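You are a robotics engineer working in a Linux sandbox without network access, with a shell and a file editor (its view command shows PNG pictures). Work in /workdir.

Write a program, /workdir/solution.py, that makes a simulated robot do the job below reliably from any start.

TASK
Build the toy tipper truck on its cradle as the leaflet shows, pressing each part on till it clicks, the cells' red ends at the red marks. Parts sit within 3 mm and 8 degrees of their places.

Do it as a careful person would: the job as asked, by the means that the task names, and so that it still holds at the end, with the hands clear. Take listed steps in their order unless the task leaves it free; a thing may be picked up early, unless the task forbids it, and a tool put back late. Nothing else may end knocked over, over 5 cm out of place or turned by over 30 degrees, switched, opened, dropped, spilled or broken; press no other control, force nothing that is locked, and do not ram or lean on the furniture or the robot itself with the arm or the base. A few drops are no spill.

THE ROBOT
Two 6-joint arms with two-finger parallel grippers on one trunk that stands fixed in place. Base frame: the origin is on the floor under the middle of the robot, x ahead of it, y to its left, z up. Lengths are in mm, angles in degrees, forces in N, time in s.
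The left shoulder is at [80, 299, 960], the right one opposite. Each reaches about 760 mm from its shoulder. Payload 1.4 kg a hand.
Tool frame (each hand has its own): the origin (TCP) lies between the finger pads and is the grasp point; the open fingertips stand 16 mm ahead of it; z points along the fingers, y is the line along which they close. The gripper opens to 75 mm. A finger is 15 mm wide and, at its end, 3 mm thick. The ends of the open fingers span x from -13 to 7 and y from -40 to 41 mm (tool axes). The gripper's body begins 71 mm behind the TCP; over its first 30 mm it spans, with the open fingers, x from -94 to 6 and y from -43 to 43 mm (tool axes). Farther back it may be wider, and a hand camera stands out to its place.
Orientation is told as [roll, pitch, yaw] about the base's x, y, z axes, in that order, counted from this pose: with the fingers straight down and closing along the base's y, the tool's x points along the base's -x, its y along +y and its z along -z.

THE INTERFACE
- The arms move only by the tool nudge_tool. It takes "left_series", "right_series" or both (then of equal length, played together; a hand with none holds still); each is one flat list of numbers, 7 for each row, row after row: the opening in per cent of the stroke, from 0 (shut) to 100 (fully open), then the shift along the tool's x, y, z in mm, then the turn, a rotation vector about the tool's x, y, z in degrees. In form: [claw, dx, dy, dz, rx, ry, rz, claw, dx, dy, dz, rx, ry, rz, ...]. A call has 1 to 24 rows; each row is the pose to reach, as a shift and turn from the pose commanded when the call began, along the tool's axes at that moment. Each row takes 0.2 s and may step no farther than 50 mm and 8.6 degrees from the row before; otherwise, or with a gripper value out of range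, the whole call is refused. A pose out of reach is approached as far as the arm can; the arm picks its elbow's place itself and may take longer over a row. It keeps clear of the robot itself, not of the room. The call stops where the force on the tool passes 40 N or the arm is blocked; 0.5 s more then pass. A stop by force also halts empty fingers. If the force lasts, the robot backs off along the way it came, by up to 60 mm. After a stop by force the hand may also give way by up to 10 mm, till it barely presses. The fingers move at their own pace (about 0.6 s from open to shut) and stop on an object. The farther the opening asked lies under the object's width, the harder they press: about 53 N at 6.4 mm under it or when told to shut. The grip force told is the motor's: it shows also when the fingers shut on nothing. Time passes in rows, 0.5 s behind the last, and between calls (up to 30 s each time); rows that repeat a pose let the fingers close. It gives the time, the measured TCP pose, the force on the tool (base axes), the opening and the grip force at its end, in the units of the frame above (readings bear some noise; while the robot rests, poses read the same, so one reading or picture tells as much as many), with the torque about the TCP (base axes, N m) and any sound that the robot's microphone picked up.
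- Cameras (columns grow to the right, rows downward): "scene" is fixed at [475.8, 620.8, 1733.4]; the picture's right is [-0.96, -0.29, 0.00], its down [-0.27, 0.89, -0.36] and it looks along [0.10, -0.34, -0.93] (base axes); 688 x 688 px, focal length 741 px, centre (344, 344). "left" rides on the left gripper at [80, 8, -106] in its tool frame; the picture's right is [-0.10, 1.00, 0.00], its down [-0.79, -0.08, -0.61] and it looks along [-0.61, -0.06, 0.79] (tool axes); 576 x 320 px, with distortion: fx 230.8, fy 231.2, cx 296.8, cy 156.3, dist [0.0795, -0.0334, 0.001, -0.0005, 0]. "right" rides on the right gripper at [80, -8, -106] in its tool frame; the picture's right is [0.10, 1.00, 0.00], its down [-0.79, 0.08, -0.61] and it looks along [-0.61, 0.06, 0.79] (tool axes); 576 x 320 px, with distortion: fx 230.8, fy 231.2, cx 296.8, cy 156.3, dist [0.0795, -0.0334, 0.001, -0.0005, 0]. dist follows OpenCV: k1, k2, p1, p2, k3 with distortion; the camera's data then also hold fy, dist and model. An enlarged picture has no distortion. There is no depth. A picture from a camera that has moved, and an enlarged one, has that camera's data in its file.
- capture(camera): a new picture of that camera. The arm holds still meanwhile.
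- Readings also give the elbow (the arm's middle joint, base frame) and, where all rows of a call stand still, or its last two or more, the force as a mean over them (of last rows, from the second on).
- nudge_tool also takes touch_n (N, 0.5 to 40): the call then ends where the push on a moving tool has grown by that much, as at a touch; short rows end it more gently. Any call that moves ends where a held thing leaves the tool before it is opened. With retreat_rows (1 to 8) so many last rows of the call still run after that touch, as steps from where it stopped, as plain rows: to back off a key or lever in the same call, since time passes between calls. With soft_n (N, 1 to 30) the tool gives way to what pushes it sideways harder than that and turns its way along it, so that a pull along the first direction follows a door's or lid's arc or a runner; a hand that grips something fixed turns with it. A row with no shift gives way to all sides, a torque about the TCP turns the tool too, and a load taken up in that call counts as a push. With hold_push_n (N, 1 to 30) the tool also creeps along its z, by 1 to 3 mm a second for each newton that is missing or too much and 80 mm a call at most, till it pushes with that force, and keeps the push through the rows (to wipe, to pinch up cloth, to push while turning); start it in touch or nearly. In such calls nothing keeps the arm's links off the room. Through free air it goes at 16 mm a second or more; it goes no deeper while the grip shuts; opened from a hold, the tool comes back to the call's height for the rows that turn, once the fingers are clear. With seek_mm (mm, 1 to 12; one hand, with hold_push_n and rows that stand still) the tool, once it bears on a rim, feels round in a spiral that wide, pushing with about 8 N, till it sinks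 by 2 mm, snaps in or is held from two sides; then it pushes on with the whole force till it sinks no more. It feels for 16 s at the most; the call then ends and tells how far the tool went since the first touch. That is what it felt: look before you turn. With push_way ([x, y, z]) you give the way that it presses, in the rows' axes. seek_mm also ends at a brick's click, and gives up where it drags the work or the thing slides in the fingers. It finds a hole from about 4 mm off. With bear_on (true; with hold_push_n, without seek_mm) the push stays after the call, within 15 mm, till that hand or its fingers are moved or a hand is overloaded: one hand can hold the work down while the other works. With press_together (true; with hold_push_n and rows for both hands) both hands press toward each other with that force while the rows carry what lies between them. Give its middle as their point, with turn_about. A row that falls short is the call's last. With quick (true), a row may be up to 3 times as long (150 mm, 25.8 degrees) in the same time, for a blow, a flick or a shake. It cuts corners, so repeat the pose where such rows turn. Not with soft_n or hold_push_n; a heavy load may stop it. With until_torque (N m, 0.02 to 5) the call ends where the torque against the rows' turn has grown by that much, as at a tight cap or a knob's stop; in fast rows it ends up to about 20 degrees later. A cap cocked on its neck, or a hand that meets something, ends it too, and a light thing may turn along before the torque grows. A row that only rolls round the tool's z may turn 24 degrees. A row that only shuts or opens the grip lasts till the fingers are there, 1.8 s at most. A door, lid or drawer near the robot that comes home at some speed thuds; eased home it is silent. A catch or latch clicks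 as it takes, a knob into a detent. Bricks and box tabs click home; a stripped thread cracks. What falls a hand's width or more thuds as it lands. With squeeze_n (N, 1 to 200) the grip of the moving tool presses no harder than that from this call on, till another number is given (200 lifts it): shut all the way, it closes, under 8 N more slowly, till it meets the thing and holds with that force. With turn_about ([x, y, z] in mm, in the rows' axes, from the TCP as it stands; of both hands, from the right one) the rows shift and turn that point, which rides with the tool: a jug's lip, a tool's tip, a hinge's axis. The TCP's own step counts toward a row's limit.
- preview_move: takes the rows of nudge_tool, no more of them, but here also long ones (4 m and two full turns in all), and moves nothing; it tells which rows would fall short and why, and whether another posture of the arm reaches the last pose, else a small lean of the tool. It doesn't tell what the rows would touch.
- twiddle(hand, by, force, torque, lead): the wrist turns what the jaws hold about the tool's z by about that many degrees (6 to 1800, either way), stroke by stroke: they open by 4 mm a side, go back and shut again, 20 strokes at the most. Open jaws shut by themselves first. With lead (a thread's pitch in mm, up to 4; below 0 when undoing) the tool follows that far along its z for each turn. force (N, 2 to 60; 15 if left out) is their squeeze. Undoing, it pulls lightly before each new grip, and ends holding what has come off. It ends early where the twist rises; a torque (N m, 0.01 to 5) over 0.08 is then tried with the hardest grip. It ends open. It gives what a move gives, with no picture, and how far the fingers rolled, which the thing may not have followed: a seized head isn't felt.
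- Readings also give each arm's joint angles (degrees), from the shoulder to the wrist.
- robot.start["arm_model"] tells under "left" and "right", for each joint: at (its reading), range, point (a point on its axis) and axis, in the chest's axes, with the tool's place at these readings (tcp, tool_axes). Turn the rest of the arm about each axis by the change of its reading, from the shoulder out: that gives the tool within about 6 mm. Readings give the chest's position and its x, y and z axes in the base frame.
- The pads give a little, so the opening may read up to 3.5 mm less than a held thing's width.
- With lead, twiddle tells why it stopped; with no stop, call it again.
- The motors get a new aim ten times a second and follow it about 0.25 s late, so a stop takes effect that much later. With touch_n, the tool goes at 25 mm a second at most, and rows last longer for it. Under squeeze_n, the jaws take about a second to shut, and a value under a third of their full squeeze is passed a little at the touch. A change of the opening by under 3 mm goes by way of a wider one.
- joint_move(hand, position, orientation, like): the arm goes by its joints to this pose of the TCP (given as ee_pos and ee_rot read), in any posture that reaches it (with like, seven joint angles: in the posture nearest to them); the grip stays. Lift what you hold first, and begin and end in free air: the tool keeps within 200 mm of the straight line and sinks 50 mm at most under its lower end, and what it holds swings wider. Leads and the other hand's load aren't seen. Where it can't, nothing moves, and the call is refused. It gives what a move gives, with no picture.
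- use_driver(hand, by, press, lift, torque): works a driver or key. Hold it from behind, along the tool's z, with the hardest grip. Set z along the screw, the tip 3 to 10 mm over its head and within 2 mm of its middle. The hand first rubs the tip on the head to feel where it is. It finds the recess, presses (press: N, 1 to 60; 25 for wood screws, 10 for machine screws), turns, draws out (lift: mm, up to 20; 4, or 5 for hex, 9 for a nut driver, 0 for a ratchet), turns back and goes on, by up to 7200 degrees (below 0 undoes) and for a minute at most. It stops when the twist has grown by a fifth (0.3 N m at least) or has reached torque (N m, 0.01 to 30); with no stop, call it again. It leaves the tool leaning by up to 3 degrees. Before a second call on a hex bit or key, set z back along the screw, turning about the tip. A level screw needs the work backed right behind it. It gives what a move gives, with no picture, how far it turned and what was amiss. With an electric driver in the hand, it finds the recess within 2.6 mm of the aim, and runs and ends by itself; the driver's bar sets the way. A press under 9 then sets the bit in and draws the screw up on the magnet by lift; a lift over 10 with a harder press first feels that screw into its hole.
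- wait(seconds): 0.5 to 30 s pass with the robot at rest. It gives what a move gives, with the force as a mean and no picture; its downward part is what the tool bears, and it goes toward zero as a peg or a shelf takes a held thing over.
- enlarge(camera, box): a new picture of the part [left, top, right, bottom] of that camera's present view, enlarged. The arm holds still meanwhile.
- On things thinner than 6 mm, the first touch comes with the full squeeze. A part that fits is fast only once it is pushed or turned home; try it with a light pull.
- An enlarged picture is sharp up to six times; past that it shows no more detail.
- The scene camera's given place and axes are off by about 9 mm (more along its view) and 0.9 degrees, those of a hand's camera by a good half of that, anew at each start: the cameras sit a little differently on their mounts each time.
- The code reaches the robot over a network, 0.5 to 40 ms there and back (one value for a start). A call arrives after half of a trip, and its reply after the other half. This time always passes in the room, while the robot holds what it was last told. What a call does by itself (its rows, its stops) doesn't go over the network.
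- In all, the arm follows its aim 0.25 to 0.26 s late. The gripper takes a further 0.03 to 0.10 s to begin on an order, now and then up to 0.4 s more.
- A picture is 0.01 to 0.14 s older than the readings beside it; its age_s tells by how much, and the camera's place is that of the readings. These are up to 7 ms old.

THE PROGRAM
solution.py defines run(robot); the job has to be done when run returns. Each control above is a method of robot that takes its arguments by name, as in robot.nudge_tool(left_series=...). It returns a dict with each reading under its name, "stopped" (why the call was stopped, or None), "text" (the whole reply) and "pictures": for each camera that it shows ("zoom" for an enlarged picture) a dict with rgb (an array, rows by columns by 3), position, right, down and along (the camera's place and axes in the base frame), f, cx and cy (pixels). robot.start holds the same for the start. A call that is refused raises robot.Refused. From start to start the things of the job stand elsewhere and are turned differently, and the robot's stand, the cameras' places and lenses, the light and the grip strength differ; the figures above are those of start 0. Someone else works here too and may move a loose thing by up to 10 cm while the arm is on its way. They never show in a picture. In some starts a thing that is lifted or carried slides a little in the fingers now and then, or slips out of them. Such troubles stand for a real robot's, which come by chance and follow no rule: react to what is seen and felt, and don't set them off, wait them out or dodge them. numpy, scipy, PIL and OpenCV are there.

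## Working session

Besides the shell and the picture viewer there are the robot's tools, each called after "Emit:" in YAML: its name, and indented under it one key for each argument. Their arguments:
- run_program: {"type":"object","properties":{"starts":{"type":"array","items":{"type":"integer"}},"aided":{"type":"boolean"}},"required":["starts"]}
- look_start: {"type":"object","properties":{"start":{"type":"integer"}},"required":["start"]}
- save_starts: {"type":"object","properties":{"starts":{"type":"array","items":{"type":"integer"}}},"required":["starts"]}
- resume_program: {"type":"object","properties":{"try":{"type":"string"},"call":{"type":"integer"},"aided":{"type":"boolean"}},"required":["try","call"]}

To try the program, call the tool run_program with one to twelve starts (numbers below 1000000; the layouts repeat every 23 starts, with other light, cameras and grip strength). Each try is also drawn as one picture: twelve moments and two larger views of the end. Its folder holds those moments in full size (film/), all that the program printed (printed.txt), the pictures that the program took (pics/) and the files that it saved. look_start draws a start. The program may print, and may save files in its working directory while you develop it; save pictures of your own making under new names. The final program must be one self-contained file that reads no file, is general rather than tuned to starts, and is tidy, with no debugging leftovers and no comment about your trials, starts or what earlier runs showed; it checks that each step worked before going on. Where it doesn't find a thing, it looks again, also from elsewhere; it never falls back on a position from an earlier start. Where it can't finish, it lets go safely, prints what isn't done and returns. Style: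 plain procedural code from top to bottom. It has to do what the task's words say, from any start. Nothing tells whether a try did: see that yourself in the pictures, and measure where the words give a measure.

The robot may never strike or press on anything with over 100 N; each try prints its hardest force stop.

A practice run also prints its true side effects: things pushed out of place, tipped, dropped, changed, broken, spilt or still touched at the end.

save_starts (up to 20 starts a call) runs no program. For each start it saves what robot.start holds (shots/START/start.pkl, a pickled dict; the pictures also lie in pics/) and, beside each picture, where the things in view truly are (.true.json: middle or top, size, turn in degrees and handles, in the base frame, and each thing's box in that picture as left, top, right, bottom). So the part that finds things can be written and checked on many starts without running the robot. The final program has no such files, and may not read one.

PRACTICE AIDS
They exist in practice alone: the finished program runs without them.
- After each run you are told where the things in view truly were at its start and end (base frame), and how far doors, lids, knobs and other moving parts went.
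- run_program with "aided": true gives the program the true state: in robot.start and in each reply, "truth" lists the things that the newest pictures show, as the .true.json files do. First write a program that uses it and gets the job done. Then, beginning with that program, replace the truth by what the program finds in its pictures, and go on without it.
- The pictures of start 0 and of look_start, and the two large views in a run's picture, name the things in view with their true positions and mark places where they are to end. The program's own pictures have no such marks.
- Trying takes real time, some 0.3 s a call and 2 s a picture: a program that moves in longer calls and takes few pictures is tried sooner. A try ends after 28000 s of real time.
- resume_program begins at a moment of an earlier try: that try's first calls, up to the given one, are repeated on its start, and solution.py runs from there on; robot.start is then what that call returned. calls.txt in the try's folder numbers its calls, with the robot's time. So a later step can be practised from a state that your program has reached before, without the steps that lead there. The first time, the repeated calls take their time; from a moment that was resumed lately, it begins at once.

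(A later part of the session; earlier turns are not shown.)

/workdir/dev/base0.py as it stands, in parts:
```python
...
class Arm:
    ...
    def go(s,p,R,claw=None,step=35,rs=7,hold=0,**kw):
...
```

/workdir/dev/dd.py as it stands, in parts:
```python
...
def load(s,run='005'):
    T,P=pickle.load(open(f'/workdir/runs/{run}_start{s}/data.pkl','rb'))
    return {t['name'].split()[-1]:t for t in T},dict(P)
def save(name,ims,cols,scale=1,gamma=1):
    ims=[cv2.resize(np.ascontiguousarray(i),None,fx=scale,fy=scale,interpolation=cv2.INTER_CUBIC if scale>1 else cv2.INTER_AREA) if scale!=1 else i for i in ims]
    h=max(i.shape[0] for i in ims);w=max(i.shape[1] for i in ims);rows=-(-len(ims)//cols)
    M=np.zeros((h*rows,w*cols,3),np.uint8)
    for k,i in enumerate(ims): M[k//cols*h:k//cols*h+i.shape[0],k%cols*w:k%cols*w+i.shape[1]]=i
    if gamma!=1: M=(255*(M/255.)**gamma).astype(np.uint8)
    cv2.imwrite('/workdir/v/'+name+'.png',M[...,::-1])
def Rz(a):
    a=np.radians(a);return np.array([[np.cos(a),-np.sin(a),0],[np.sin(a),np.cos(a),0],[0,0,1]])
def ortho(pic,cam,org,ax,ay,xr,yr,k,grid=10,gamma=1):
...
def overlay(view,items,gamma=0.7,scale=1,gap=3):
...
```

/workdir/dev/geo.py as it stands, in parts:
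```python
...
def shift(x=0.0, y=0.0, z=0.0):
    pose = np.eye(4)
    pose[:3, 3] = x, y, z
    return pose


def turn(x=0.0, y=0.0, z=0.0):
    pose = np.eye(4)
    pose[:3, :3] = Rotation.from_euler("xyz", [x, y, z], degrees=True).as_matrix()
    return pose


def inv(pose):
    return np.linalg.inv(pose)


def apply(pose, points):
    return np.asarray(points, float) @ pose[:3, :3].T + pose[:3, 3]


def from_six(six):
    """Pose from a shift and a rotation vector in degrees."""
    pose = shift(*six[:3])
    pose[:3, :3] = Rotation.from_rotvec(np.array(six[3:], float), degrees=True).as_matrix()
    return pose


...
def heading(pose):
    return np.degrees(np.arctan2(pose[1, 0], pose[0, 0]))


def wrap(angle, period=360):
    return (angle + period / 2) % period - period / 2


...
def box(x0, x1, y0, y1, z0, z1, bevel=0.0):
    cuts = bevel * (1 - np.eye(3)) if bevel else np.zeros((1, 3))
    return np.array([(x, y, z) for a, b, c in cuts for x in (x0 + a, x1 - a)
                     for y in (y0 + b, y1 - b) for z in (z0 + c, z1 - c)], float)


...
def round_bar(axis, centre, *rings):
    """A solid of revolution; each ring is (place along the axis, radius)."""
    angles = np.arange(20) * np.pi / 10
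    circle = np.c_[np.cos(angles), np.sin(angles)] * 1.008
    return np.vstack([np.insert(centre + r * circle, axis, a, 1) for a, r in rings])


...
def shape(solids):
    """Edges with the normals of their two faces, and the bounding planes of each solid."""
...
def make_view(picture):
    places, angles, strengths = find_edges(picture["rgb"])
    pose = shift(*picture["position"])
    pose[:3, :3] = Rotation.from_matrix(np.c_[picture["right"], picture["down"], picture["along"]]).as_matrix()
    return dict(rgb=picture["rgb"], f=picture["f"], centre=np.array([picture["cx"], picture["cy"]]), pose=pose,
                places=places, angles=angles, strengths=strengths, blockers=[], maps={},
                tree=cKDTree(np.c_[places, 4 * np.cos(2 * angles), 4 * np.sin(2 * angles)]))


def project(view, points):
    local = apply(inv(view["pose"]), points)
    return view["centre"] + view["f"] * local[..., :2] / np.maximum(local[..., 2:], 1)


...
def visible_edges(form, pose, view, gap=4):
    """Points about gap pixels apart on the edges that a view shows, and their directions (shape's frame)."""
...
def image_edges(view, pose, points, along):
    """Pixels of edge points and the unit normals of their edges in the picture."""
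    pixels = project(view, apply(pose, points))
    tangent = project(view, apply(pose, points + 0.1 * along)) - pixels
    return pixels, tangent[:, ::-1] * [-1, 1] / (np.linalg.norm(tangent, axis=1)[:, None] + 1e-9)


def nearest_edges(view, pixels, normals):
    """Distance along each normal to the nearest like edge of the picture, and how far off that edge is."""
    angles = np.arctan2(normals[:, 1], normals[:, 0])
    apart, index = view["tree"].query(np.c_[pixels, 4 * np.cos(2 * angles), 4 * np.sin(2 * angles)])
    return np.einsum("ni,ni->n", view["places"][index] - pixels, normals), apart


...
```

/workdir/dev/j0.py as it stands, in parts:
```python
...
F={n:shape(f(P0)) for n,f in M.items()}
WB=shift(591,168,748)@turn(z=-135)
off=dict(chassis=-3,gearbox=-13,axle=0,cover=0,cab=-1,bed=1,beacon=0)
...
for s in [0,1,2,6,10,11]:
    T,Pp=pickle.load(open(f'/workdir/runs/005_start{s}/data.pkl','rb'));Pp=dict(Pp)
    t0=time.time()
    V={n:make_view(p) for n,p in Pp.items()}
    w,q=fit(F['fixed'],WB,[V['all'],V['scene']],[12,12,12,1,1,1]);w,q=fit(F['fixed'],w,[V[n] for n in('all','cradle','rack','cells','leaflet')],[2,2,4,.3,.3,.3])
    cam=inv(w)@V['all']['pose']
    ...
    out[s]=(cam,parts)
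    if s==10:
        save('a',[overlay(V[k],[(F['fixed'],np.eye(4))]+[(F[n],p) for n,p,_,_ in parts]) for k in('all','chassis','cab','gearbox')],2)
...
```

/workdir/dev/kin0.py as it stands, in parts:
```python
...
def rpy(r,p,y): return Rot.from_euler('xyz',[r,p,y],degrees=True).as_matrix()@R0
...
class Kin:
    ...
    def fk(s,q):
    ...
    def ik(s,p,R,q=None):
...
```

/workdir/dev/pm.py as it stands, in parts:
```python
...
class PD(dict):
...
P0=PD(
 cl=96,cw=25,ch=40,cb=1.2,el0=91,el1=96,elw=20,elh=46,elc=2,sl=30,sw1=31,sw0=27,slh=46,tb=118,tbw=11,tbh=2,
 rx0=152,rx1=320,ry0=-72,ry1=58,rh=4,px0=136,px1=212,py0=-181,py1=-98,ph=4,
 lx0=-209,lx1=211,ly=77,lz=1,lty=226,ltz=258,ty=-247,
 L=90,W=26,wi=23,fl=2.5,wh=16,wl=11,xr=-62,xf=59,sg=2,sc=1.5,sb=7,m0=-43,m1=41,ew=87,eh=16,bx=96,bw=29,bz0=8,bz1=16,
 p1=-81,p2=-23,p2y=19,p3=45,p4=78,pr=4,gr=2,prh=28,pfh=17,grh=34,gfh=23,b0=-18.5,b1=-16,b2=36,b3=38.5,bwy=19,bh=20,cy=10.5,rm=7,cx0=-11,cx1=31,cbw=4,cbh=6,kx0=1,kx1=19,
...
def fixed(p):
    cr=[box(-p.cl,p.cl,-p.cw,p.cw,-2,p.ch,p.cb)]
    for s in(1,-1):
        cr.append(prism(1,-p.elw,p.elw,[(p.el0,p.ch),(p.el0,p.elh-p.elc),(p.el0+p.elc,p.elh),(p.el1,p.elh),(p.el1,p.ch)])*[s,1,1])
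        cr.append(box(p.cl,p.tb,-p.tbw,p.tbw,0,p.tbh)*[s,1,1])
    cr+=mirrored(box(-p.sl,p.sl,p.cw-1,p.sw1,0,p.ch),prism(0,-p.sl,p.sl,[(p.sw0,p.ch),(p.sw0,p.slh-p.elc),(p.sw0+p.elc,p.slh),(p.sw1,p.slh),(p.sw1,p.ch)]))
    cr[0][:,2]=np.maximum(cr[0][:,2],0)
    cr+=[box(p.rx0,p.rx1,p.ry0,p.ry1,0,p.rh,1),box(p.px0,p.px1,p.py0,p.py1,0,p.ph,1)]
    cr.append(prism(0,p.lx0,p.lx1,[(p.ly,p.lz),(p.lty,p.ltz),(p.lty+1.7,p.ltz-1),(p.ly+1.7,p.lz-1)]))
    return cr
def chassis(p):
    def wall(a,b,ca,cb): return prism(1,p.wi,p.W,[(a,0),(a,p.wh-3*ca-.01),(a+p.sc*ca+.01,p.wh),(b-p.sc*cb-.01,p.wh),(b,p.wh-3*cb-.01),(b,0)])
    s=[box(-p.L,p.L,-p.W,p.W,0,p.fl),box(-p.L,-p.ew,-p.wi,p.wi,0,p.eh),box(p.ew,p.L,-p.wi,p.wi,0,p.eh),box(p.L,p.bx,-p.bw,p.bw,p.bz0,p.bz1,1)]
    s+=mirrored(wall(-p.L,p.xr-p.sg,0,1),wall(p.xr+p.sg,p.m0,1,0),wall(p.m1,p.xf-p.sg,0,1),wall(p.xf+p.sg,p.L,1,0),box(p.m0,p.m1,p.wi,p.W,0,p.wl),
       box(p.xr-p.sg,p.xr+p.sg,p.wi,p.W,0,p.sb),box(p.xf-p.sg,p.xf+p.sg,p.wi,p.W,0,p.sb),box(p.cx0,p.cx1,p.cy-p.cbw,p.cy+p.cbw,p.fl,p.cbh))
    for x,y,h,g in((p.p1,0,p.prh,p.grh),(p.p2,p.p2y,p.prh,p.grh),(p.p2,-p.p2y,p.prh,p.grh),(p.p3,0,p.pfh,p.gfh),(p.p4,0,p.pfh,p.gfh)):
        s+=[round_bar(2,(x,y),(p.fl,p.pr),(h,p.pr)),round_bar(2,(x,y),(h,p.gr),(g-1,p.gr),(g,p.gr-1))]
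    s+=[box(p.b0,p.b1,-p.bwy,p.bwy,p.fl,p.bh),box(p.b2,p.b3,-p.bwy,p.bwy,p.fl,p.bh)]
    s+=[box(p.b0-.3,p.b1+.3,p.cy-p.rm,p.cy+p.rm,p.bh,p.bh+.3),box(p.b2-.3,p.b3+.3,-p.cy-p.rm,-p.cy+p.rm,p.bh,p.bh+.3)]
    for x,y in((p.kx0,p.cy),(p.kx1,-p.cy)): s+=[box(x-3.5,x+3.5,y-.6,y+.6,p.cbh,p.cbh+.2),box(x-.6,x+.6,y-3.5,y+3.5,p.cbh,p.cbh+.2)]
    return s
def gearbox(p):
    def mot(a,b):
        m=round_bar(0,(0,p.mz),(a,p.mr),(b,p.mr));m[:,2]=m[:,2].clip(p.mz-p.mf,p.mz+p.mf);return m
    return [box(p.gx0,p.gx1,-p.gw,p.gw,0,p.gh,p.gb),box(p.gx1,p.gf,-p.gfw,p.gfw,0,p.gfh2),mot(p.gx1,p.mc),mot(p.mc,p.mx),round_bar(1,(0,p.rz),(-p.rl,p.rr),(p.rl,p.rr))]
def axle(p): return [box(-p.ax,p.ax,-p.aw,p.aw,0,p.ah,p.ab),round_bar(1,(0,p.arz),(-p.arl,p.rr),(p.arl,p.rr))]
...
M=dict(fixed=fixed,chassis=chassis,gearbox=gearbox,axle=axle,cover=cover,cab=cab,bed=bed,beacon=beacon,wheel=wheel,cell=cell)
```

View /workdir/v/a.png

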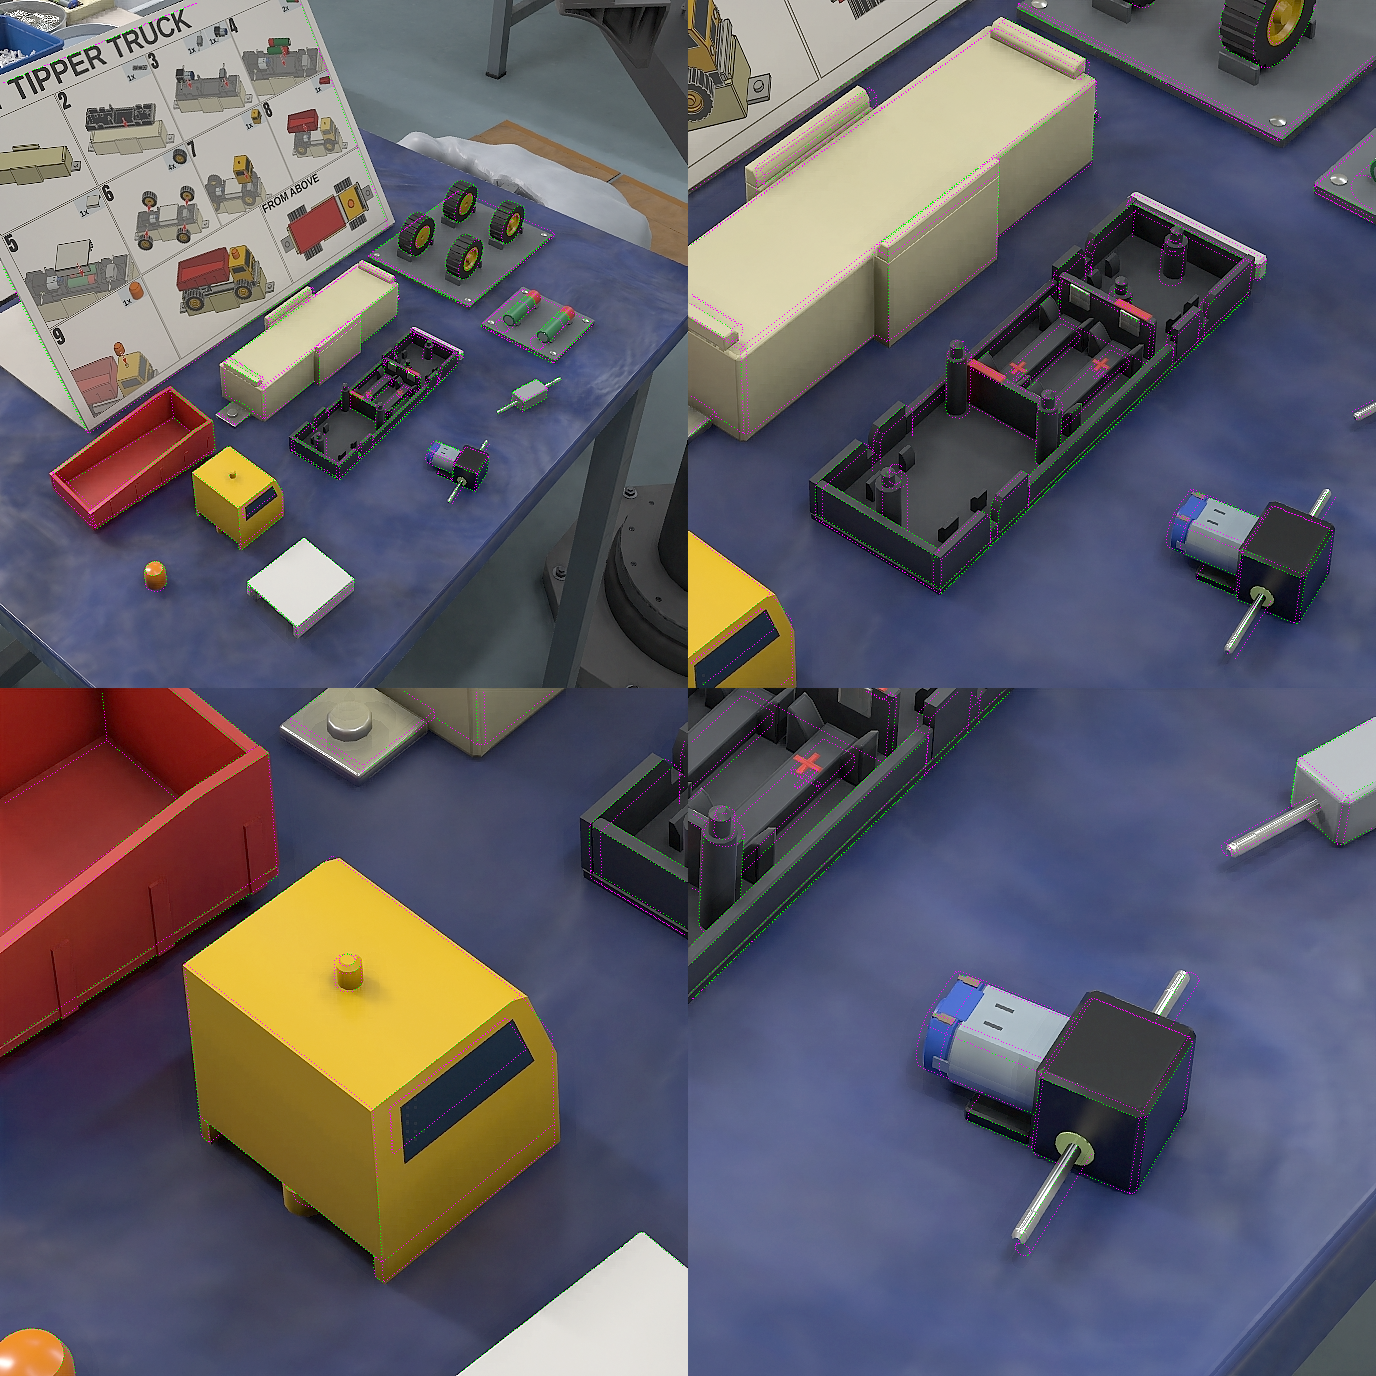

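```bash
cd /workdir/dev; sed -i 's/WB=shift(591,168,748)/WB=shift(599.5,178,748)/; s/\[12,12,12,1,1,1\]/[9,9,9,.7,.7,.7]/; s/^    if s==10:/    if 0:/; s/print(.  .,n,to_six(inv(p)@p2)\[\[0,1,5\]\],round(q,2),end=..)/pass/' j0.py; python3 j0.py
cat > j1.py <<'EOF'
from dd import *
from pm import *
import sys,scipy.sparse as sp
np.set_printoptions(suppress=True,linewidth=200,precision=2)
Pold,out=pickle.load(open('j.pkl','rb'));P=PD(P0);P.update({k:v for k,v in Pold.items() if k in P0})
for a in sys.argv[2:]:
    k,v=a.split('=');P[k]=float(v)
names=list(P);off=dict(chassis=-3,gearbox=-13,axle=0,cover=0,cab=-1,bed=1,beacon=0)
PICS={s:dict(pickle.load(open(f'/workdir/runs/005_start{s}/data.pkl','rb'))[1]) for s in out}
def small(p,k):
    p=dict(p);p['rgb']=cv2.resize(p['rgb'],None,fx=1/k,fy=1/k,interpolation=cv2.INTER_AREA);p['f']/=k;p['cx']/=k;p['cy']/=k;return p
WB=np.array([599.5,178.]);cache={}
ok={}
for it,(k,width) in enumerate(eval(sys.argv[1])):
    F={n:shape(f(P)) for n,f in M.items()};dC={}
    for n,f in M.items():
        d={}
        for j,nm in enumerate(names):
            Q=PD(P);Q[nm]+=1e-3;x=(np.vstack(f(Q))-F[n]['corners'])/1e-3
            if abs(x).max()>1e-6:d[j]=x
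        dC[n]=d
    NP=len(names);N=NP+2+sum(6+3*len(o[1]) for o in out.values());H=np.zeros((N,N));g=np.zeros(N);i0=NP+2;idx={};tot={n:[] for n in M}
    for s,(cam,parts) in out.items():
        ci=i0;i0+=6;jobs=[('fixed',np.eye(4),['all','cradle','rack','cells','leaflet','chassis'],None)]
        for pt in parts:
            n,pose,vs,t=pt;jobs.append((n,pose,vs,i0))
            if n in('chassis','axle','cover','beacon','wheel','cell'):
                c=apply(pose,[-off.get(n,0),0,0]);R=Rz(-135)[:2,:2];e=np.array(t['centre'][:2])-WB-R@c[:2]
                J=np.zeros((2,N));J[:,NP:NP+2]=np.eye(2);J[:,i0:i0+2]=R@pose[:2,:2];w=30/(1+e@e);H+=w*J.T@J;g+=w*J.T@e
            if n!='beacon':
                H[i0+2,i0+2]+=10;g[i0+2]+=10*wrap(t['yaw']+135-heading(pose))
            i0+=3
        idx[s]=ci
        for n,pose,vs,pi in jobs:
            for vn in vs:
                if (s,vn,k) not in cache: cache[s,vn,k]=make_view(small(PICS[s][vn],k if vn not in('all','leaflet') else 1));cache[s,vn,k]['rgb']=cache[s,vn,k]['rgb'][...,:1]
                v=cache[s,vn,k];v['pose']=cam;v['blockers']=[(F[q[0]],q[1]) for q in parts if q[1] is not pose and q[0] in('cab','bed') and n in('bed','cover','beacon','fixed')]
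                p,a,(e,sh)=visible_edges(F[n],pose,v,4)
                if len(p)<5: continue
                px,nr=image_edges(v,pose,p,a);m,ap=nearest_edges(v,px,nr);w=(ap<2+2*width)/(1+(m/width)**2)**2;tot[n].append(w.mean())
                Wp=apply(pose,p);G=np.stack([((project(v,Wp+.01*x)-px)*nr).sum(1)/.01 for x in np.eye(3)],1)
                cols=list(range(ci,ci+6));J=[-G,-np.cross(Wp,G)*np.pi/180];Gl=G@pose[:3,:3]
                if pi: cols+=[pi,pi+1,pi+2];J+=[Gl[:,:2],np.cross(p,Gl)[:,2:]*np.pi/180]
                en=F[n]['ends'][e]
                for j,x in dC[n].items(): cols.append(j);J.append(((x[en[:,0]]*(1-sh[:,None])+x[en[:,1]]*sh[:,None])*Gl).sum(1)[:,None])
                J=np.hstack(J);H[np.ix_(cols,cols)]+=(J.T*w)@J;g[cols]+=J.T@(w*m)
    H+=np.eye(N)*3
    for nm in ('gx1','k0'): j=names.index(nm)
    d=np.linalg.solve(H,g)
    for j,nm in enumerate(names): P[nm]+=d[j]
    WB+=d[NP:NP+2]
    for s,(cam,parts) in out.items():
        i=idx[s];out[s]=(from_six(d[i:i+6])@cam,parts);i+=6
        for pt in parts: pt[1]=pt[1]@shift(d[i],d[i+1])@turn(z=d[i+2]);i+=3
print(WB,{n:round(float(np.mean(x)),2) for n,x in tot.items()})
sd=np.sqrt(np.diag(np.linalg.inv(H)))
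print(' '.join(f"{n}={P[n]:.2f}"+('?' if sd[j]>.25 else '') for j,n in enumerate(names)))
pickle.dump((dict(P),out),open('j.pkl','wb'))
EOF
cat > j2.py <<'EOF'
from dd import *
from pm import *
import sys
P,out=pickle.load(open('j.pkl','rb'));P=PD(P);F={n:shape(f(P)) for n,f in M.items()};ims=[]
for a in sys.argv[1:]:
    s,n,*c=a.split(':');s=int(s);v=make_view(load(s)[1][n]);v['pose']=out[s][0]
    im=overlay(v,[(F['fixed'],np.eye(4))]+[(F[q[0]],q[1]) for q in out[s][1]],gamma=.6)
    ims.append(im)
save('a',ims,2)
EOF
time python3 j1.py "[(4,1.5)]*5+[(2,2)]*5+[(2,1.2)]*4+[(1,1.5)]*4+[(1,1)]*4" && python3 j2.py 10:chassisR 10:chassisF 10:cab 10:cradle
```

```text
0 [-2.3   0.66  6.58  0.24  2.44  0.13] 0.23 10.4

1 [-23.15  12.84  17.12  -0.09   0.28   0.57] 0.2 8.5

2 [11.34  1.14  0.49 -0.85  2.12  1.5 ] 0.2 7.7

6 [ 6.27 10.31  7.61 -0.97 -0.35  0.7 ] 0.23 8.6

10 [ 12.8    3.18 -12.77   1.54   0.85  -1.25] 0.23 8.4

11 [-12.82   7.97  11.85  -0.92   1.81   0.46] 0.2 8.4

[600.79 175.33] {'fixed': 0.55, 'chassis': 0.5, 'gearbox': 0.4, 'axle': 0.63, 'cover': 0.63, 'cab': 0.72, 'bed': 0.75, 'beacon': 0.84, 'wheel': 0.4, 'cell': 0.76}
cl=97.42 cw=26.14 ch=37.46 cb=0.03 el0=92.68 el1=97.61 elw=19.55 elh=42.58 elc=0.00 sl=30.43 sw1=29.83 sw0=29.37 slh=45.06 tb=119.16 tbw=11.78 tbh=2.04 rx0=149.05 rx1=314.43 ry0=-76.43 ry1=54.92 rh=1.99 px0=134.93 px1=211.42 py0=-184.17 py1=-99.09 ph=2.04 lx0=-207.39 lx1=209.39 ly=74.97 lz=8.50 lty=227.30 ltz=263.00 ty=-247.00? L=90.06 W=25.61 wi=22.75 fl=-0.01 wh=17.68 wl=11.50 xr=-62.06 xf=60.06 sg=2.08 sc=2.44 sb=7.93 m0=-44.00 m1=39.17 ew=87.21 eh=17.52 bx=96.18 bw=29.91 bz0=10.27 bz1=15.91 p1=-83.86 p2=-23.83 p2y=19.25 p3=44.35 p4=78.39 pr=3.80 gr=2.10 prh=31.03 pfh=17.91 grh=32.67 gfh=22.72 b0=-18.39 b1=-15.65 b2=36.50 b3=39.35 bwy=18.41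 bh=20.89 cy=10.64 rm=5.59 cx0=-12.01 cx1=30.73 cbw=3.60 cbh=12.50 kx0=-3.26 kx1=15.79 gx0=-12.16 gx1=10.99 gw=13.06 gh=21.22 gb=0.06 gf=25.60 gfw=11.60 gfh2=-0.13 mx=35.10 mc=29.16 mz=10.41 mr=10.07 mf=7.20 rl=40.00? rz=6.41 rr=0.59 ax=8.02 aw=15.02 ah=11.59 ab=0.00 arl=40.00? arz=6.68 vl=29.04 vw=26.89 vh=18.23 vs=1.76 vi=23.70 vt=21.34? vt0=20.00? vt1=22.00? k0=-24.77 k1=21.77 kw=26.12 kz=0.02 kh=49.97 kx=14.78 km=26.41 ki=24.00? kp=-5.66 kpr=2.46 kph=55.75 w0=-17.74 w1=16.24 w2=11.25 wz0=29.12 wz1=45.09 ksx=-17.00? dl=61.07 dw=29.12 di=26.05 dz=8.12 df=8.11 dh0=27.12 dh1=43.06 dk=43.04 dr=-61.01 dfi=58.23 dri=-58.34 nr=8.01 nr2=6.55 nh=15.51 nm=11.59 wr=21.95 ww=7.84 hr=12.82 hh=2.80? er=6.94 el=24.27 eb=12.89
real	1m11.825s
user	1m48.168s
sys	0m4.676s
```

View /workdir/v/a.png

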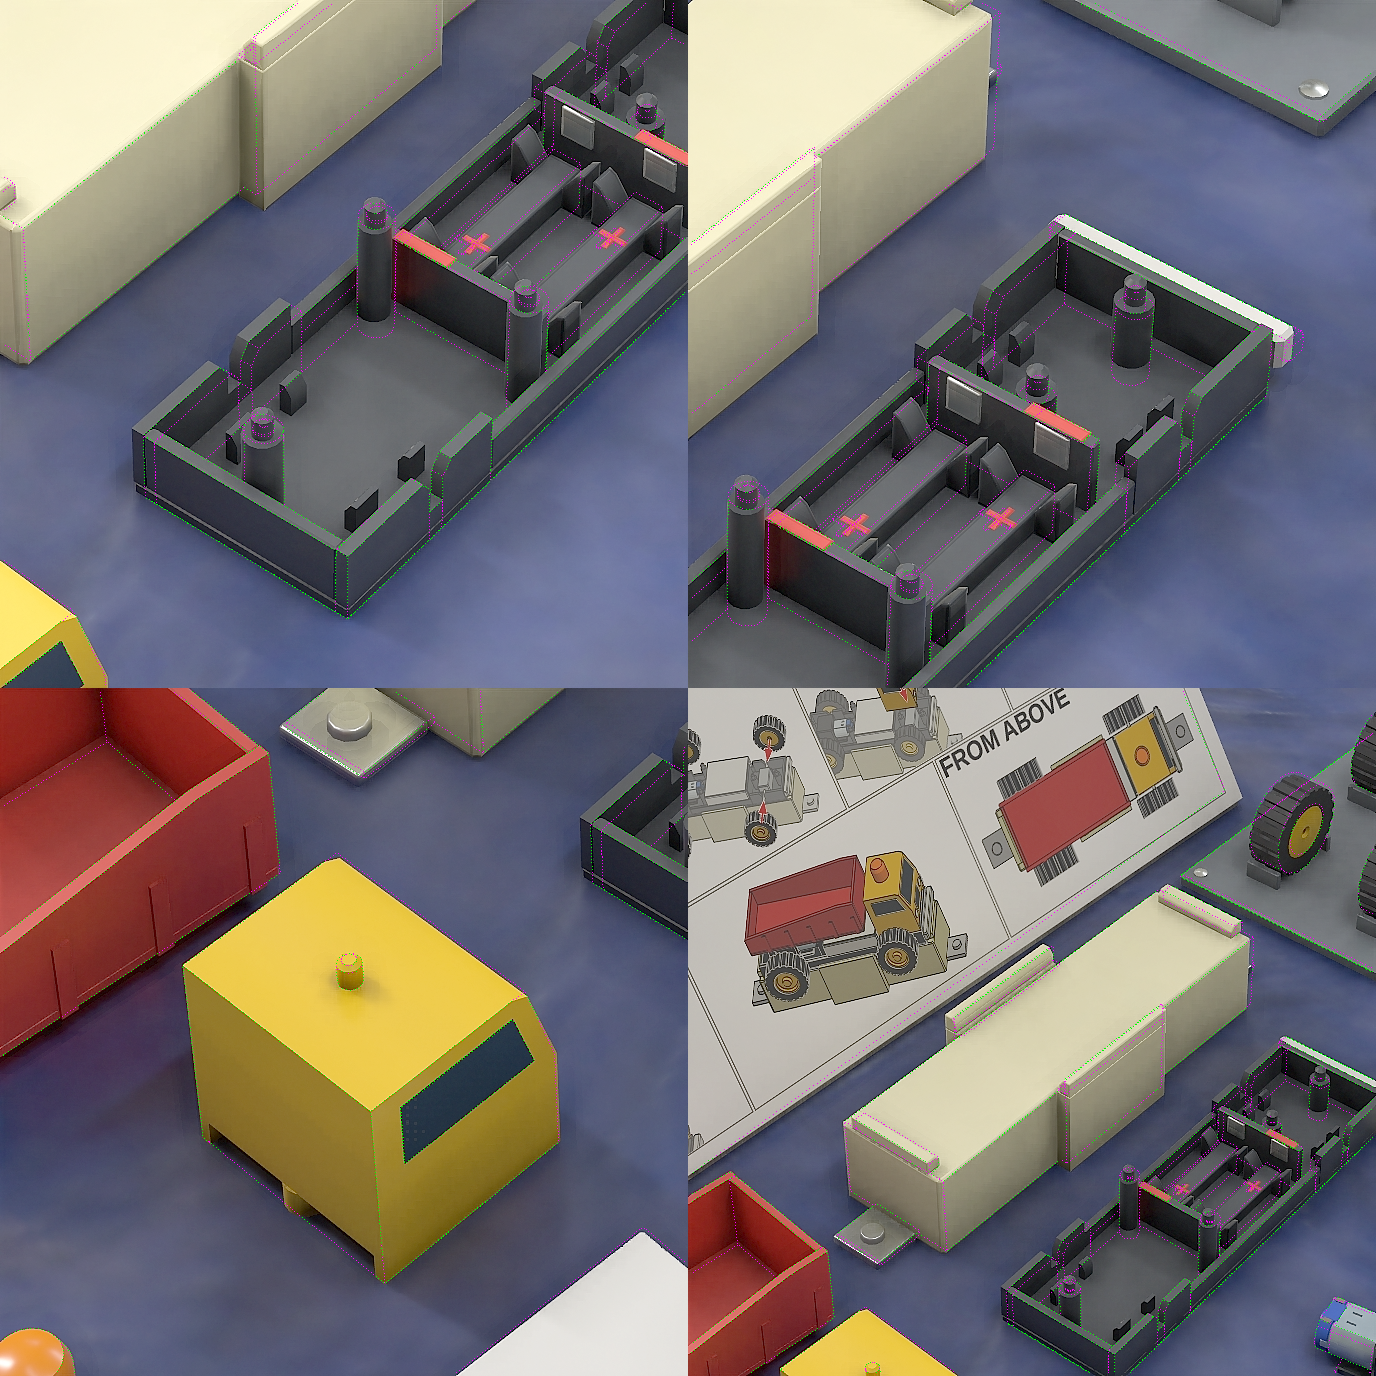

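```bash
cd /workdir/dev; cat > o3.py <<'EOF'
from dd import *
P,out=pickle.load(open('j.pkl','rb'))
def O(s,pic,part,plane,val,xr,yr,k,gamma=.6):
    cam,parts=out[s];pose=np.eye(4) if part is None else [q[1] for q in parts if q[0]==part][0]
    R=pose[:3,:3];ax=[i for i in range(3) if i!=plane]
    return ortho(load(s)[1][pic],(cam[:3,:3],cam[:3,3]),pose[:3,3]+R[:,plane]*val,R[:,ax[0]],R[:,ax[1]],xr,yr,k,grid=5,gamma=gamma)
def stack(rows,name='a'):
    R=[]
    for r in rows:
        h=max(i.shape[0] for i in r);R.append(np.hstack([np.pad(i,((0,h-i.shape[0]),(0,6),(0,0))) for i in r]))
    w=max(i.shape[1] for i in R);save(name,[np.vstack([np.pad(i,((0,6),(0,w-i.shape[1]),(0,0))) for i in R])],1)
if __name__=='__main__':
  stack([[O(10,'chassisR','chassis',1,-25.5,(-95,-35),(-3,22),11),O(10,'chassisF','chassis',1,-25.5,(35,100),(-3,22),11)],
   [O(10,'chassisR','chassis',1,-19,(-32,-12),(0,37),8),O(10,'chassisF','chassis',1,0,(38,88),(0,27),10),O(10,'chassisF','chassis',0,36.5,(-25,25),(0,25),12)],
   [O(10,'gearbox','gearbox',1,12,(-15,40),(-2,26),10),O(10,'gearbox','gearbox',1,0,(-15,40),(-2,26),10),O(10,'axle','axle',1,-15,(-12,12),(-2,18),12)],
   [O(10,'cover','cover',0,-29,(-30,30),(-2,22),10,1.3),O(10,'cab','cab',0,-24.5,(-30,30),(-2,22),10)],
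   [O(10,'chassisR',None,0,-30,(-40,-20),(-2,50),6,2),O(10,'cradle',None,0,-96,(-35,35),(-2,50),6,2),O(10,'cradle',None,1,-25,(-100,-80),(-2,50),6,2),O(10,'cradle',None,1,-20,(80,102),(25,50),12,2),O(10,'cradle',None,0,-30,(20,40),(25,50),12,2)]])
EOF
python3 o3.py
```

```text
(no output)
```

View /workdir/v/a.png

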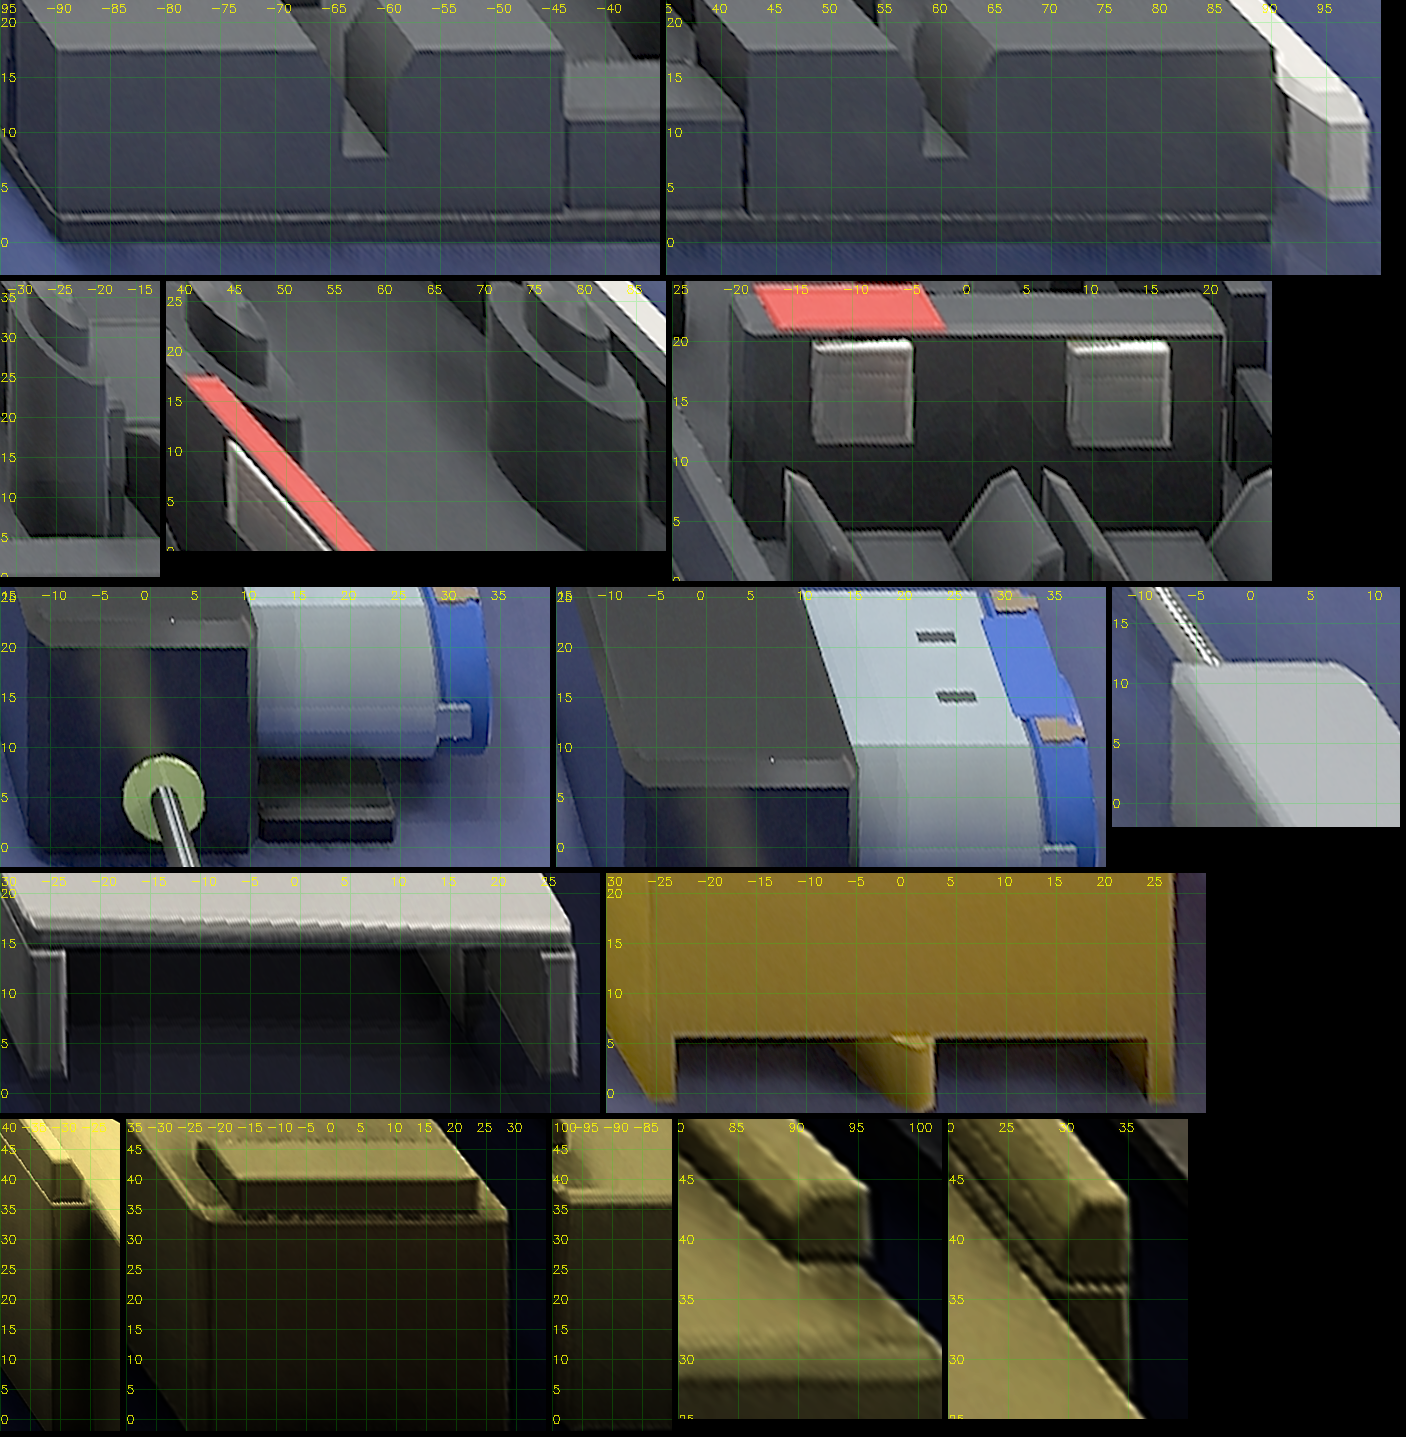

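```bash
cd /workdir/dev; python3 - <<'EOF'
import re
s=open('pm.py').read()
s=s.replace("(p.el0,p.elh-p.elc)","(p.el0,p.elh-3)").replace("(p.sw0,p.slh-p.elc)","(p.sw0,p.slh-3)").replace("p.wh-3*ca","p.wh-4.5*ca").replace("p.wh-3*cb","p.wh-4.5*cb")
s=s.replace("(a,0),(a,p.wh","(a,p.fl),(a,p.wh").replace("(b,0)])","(b,p.fl)])").replace("p.wi,0,p.eh","p.wi,p.fl,p.eh").replace("p.W,0,p.wl","p.W,p.fl,p.wl").replace("p.W,0,p.sb","p.W,p.fl,p.sb")
s=s.replace("box(p.gx1,p.gf,-p.gfw,p.gfw,0,p.gfh2)","box(p.gx1,p.gf,-p.gfw,p.gfw,0,p.gfh2),round_bar(1,(0,p.rz),(-p.gw-.4,4),(p.gw+.4,4))")
open('pm.py','w').write(s)
s=open('j1.py').read()
s=s.replace("w=(ap<2+2*width)/(1+(m/width)**2)**2;","w=(ap<2+2*width)/(1+(m/width)**2)**2*own(px,nr,m);")
s=s.replace("WB=np.array([599.5,178.])","""def own(px,nr,m):
    an=np.arctan2(nr[:,1],nr[:,0]);o=np.c_[4*np.cos(2*an),4*np.sin(2*an)];hit=px+nr*m[:,None]
    d,i=cKDTree(np.c_[px,2*o]).query(np.c_[hit,2*o],k=4,distance_upper_bound=12);i=np.minimum(i,len(px)-1)
    dv=hit[:,None]-px[i];dn=abs((dv*nr[i]).sum(2));dt=np.sqrt(np.maximum((dv**2).sum(2)-dn**2,0));dn[(dt>2.6)|~np.isfinite(d)|(abs((nr[i]*nr[:,None]).sum(2))<.95)]=99
    return abs(m)<=dn.min(1)+.3
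FIX='cb elc fl gb ab sc rr rl arl vt vt0 vt1 ki ksx hh ty tbh gfh2'.split()
WB=np.array([600.8,175.3])""")
s=s.replace("    for nm in ('gx1','k0'): j=names.index(nm)\n","    for nm in FIX: j=names.index(nm);H[j,j]+=1e9\n")
open('j1.py','w').write(s)
import pickle,numpy as np
from geo import *
P,out=pickle.load(open('j.pkl','rb'))
P.update(cl=96,cw=25.5,ch=37,cb=1.5,el0=90.5,el1=96,elw=20,elh=43,elc=2,sl=30,sw0=26.5,sw1=32,slh=43,tb=118,tbw=11,tbh=2,rh=4,ph=4,rx0=149,lx0=-215,lx1=217,ly=70,lz=1,
W=26,wi=23,fl=3,wh=18,wl=11,xr=-62,xf=60,sg=2,sc=2.5,sb=8,m0=-44,m1=42,ew=87,eh=18,bx=96,bw=29,bz0=7,bz1=15,pr=4,p1=-83,p2=-23.5,prh=28,grh=33.5,pfh=18,gfh=23.5,bwy=20.5,bh=21,cbh=8.5,kx0=0,kx1=19,rm=7,
gx0=-13.3,gx1=10,gw=13,gh=22.5,gb=1.2,gf=24,gfw=11,gfh2=3,mx=34,mc=28,mz=12,mr=10,mf=7.5,rl=40,rz=7,rr=1.5,ah=13.5,ab=1,arz=7,vh=19.5,vs=5,vi=24,vt0=19.5,vt1=21.5,kz=7,kh=50.5,ki=23.2,dz=6,df=9,nh=17,nm=13,el=24.5)
for s,(cam,parts) in out.items():
    for q in parts:
        if q[0]=='gearbox': q[1]=q[1]@shift(1.2)
pickle.dump((P,out),open('j.pkl','wb'))
EOF
python3 j1.py "[(4,1.5)]*4+[(2,2)]*6+[(2,1.2)]*4+[(1,2)]*4+[(1,1)]*4" && python3 j2.py 2:cradle 10:cradle 10:gearbox 2:chassis
```

```text
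[601.16 175.33] {'fixed': 0.46, 'chassis': 0.44, 'gearbox': 0.56, 'axle': 0.49, 'cover': 0.59, 'cab': 0.62, 'bed': 0.7, 'beacon': 0.82, 'wheel': 0.39, 'cell': 0.77}
cl=97.65 cw=26.21 ch=38.64 cb=1.50 el0=90.46 el1=97.26 elw=20.24 elh=44.04 elc=2.00 sl=30.17 sw1=33.42 sw0=27.39 slh=44.93 tb=118.90 tbw=11.84 tbh=2.00 rx0=149.37 rx1=314.54 ry0=-76.55 ry1=55.05 rh=1.93 px0=135.21 px1=211.53 py0=-184.28 py1=-99.60 ph=1.85 lx0=-215.22 lx1=219.33 ly=78.30 lz=-5.22 lty=226.83 ltz=264.00 ty=-247.00 L=89.96 W=25.61 wi=22.78 fl=3.00 wh=17.48 wl=11.30 xr=-61.92 xf=60.19 sg=1.96 sc=2.50 sb=7.72 m0=-43.94 m1=42.17 ew=87.15 eh=17.42 bx=96.24 bw=29.79 bz0=9.65? bz1=15.51 p1=-83.40 p2=-24.04 p2y=19.19 p3=45.05 p4=79.14 pr=3.52 gr=2.10 prh=30.16 pfh=19.70 grh=32.87 gfh=22.30 b0=-18.40 b1=-15.60 b2=36.57 b3=39.36 bwy=21.06 bh=20.78 cy=10.63 rm=5.71 cx0=-11.88 cx1=30.74 cbw=3.60 cbh=12.23 kx0=-3.17 kx1=15.91 gx0=-12.94 gx1=10.06 gw=12.99 gh=22.96 gb=1.20 gf=24.19 gfw=11.56 gfh2=3.00 mx=34.20 mc=28.17 mz=14.15 mr=8.19 mf=4.45 rl=40.00 rz=7.31 rr=1.50 ax=7.99 aw=14.95 ah=13.46 ab=1.00 arl=40.00 arz=6.34 vl=28.96 vw=26.87 vh=19.28 vs=2.90 vi=23.81 vt=21.34 vt0=19.50 vt1=21.50 k0=-24.44 k1=22.41 kw=26.18 kz=5.30 kh=49.60 kx=15.12 km=25.74 ki=23.20 kp=-5.31 kpr=2.46 kph=55.42 w0=-17.39 w1=16.46 w2=11.50 wz0=28.91 wz1=44.98 ksx=-17.00 dl=61.20 dw=29.20 di=26.12 dz=6.90 df=9.67 dh0=25.89 dh1=41.77 dk=43.30 dr=-61.06 dfi=58.32 dri=-58.34 nr=8.00 nr2=6.55 nh=15.50 nm=11.72 wr=21.96 ww=7.83 hr=12.74 hh=2.80 er=6.94 el=24.27 eb=12.91
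```

View /workdir/v/a.png

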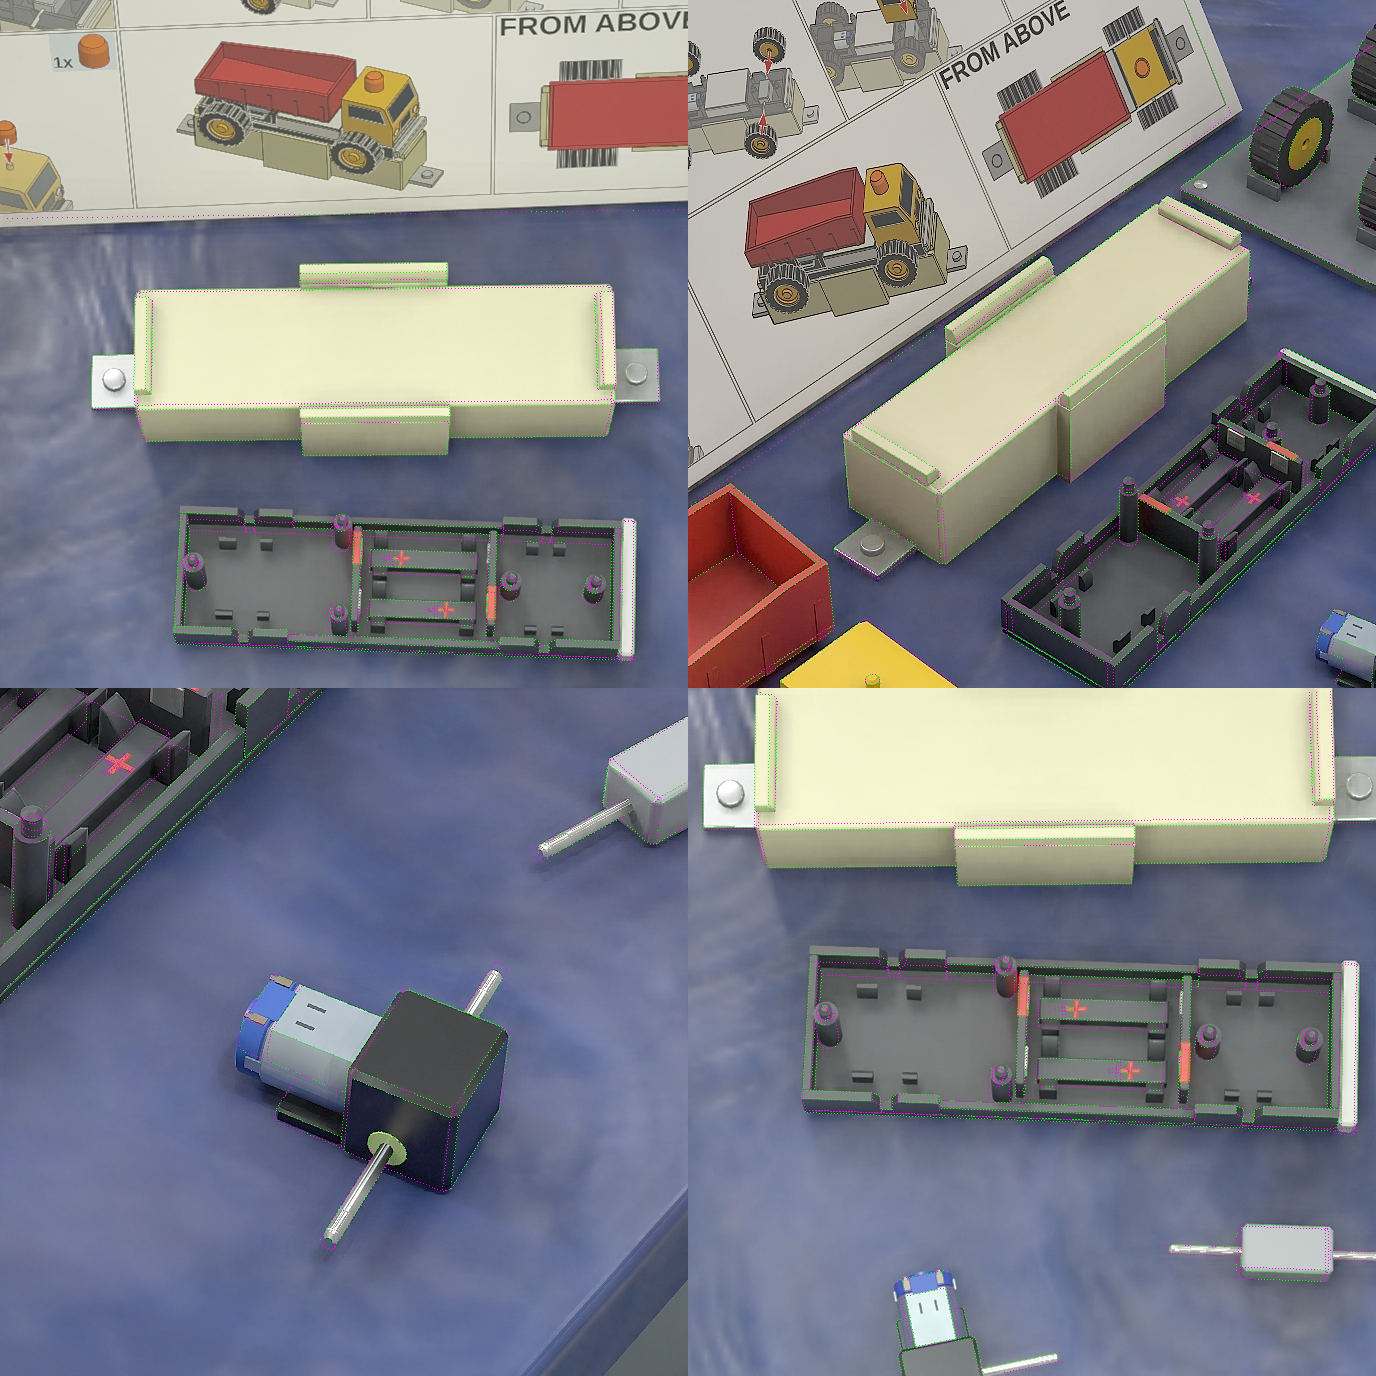

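```bash
cd /workdir; cat dev/base0.py dev/kin0.py > solution.py; cat >> solution.py <<'EOF'
def run(robot):
    L=Arm(robot,'left');K=Kin(robot.start,'left');log=[]
    def W(x,y,z): return np.array([601,175.3,748])+x*np.array([-.7071,-.7071,0])+y*np.array([.7071,-.7071,0])+[0,0,z]
    def snap(tag,box=(0,0,576,320)):
        r=robot.enlarge(camera='left',box=list(box));log.append((tag,{k:v for k,v in r.items() if k!='text'},{k:v for k,v in L.last.items() if k!='text'},L.p.copy(),L.R.copy()))
    L.go(W(40,-60,190),rpy(0,-15,-20))
    L.go(W(20,0,150),rpy(0,-40,-45))
    for c in (100,60,30,0):
        L.go(L.p,L.R,claw=c,hold=4);snap(f'f{c}');snap(f'fz{c}',(170,100,410,234))
    L.claw=100
    for x,y,z,yaw,t in [(20,-10,110,-45,30),(-40,-10,90,-45,38),(60,-20,90,-45,22),(0,-70,90,-45,15),(0,-130,70,-45,5),(40,-60,110,-20,15),(20,-30,110,0,25),(-30,-20,90,0,35),
        (0,0,90,45,35),(-50,0,80,45,45),(50,0,80,45,25),(50,-80,110,45,5),(0,-90,60,45,25),(0,-160,60,45,25),(0,-160,70,45,0),(0,-160,80,90,0),(60,-100,80,90,10),(150,-140,70,45,10),(150,-140,70,45,40),(150,-140,80,-45,10),
        (200,-40,100,-45,15),(200,-40,100,45,15),(170,-100,90,-100,0),(20,-120,90,0,30),(-130,-90,90,20,50),(-180,-100,100,10,62)]:
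        L.go(W(x,y,z),rpy(0,-t,yaw));snap('p')
    L.go(W(0,-60,120),rpy(0,-30,10));L.go(W(10,-30,95),rpy(0,-32,20))
    q0,_=K.ik(L.p,L.R)
    for j in range(6):
        for sg in (1,-1):
            for a in (3*sg,0):
                q=q0.copy();q[j]+=a;p,R,_=K.fk(q);L.go(p,R,step=10)
            snap(f'b{j}{sg}')
    pickle.dump((log,robot.start),open('data.pkl','wb'))
EOF
```

```text
(no output)
```

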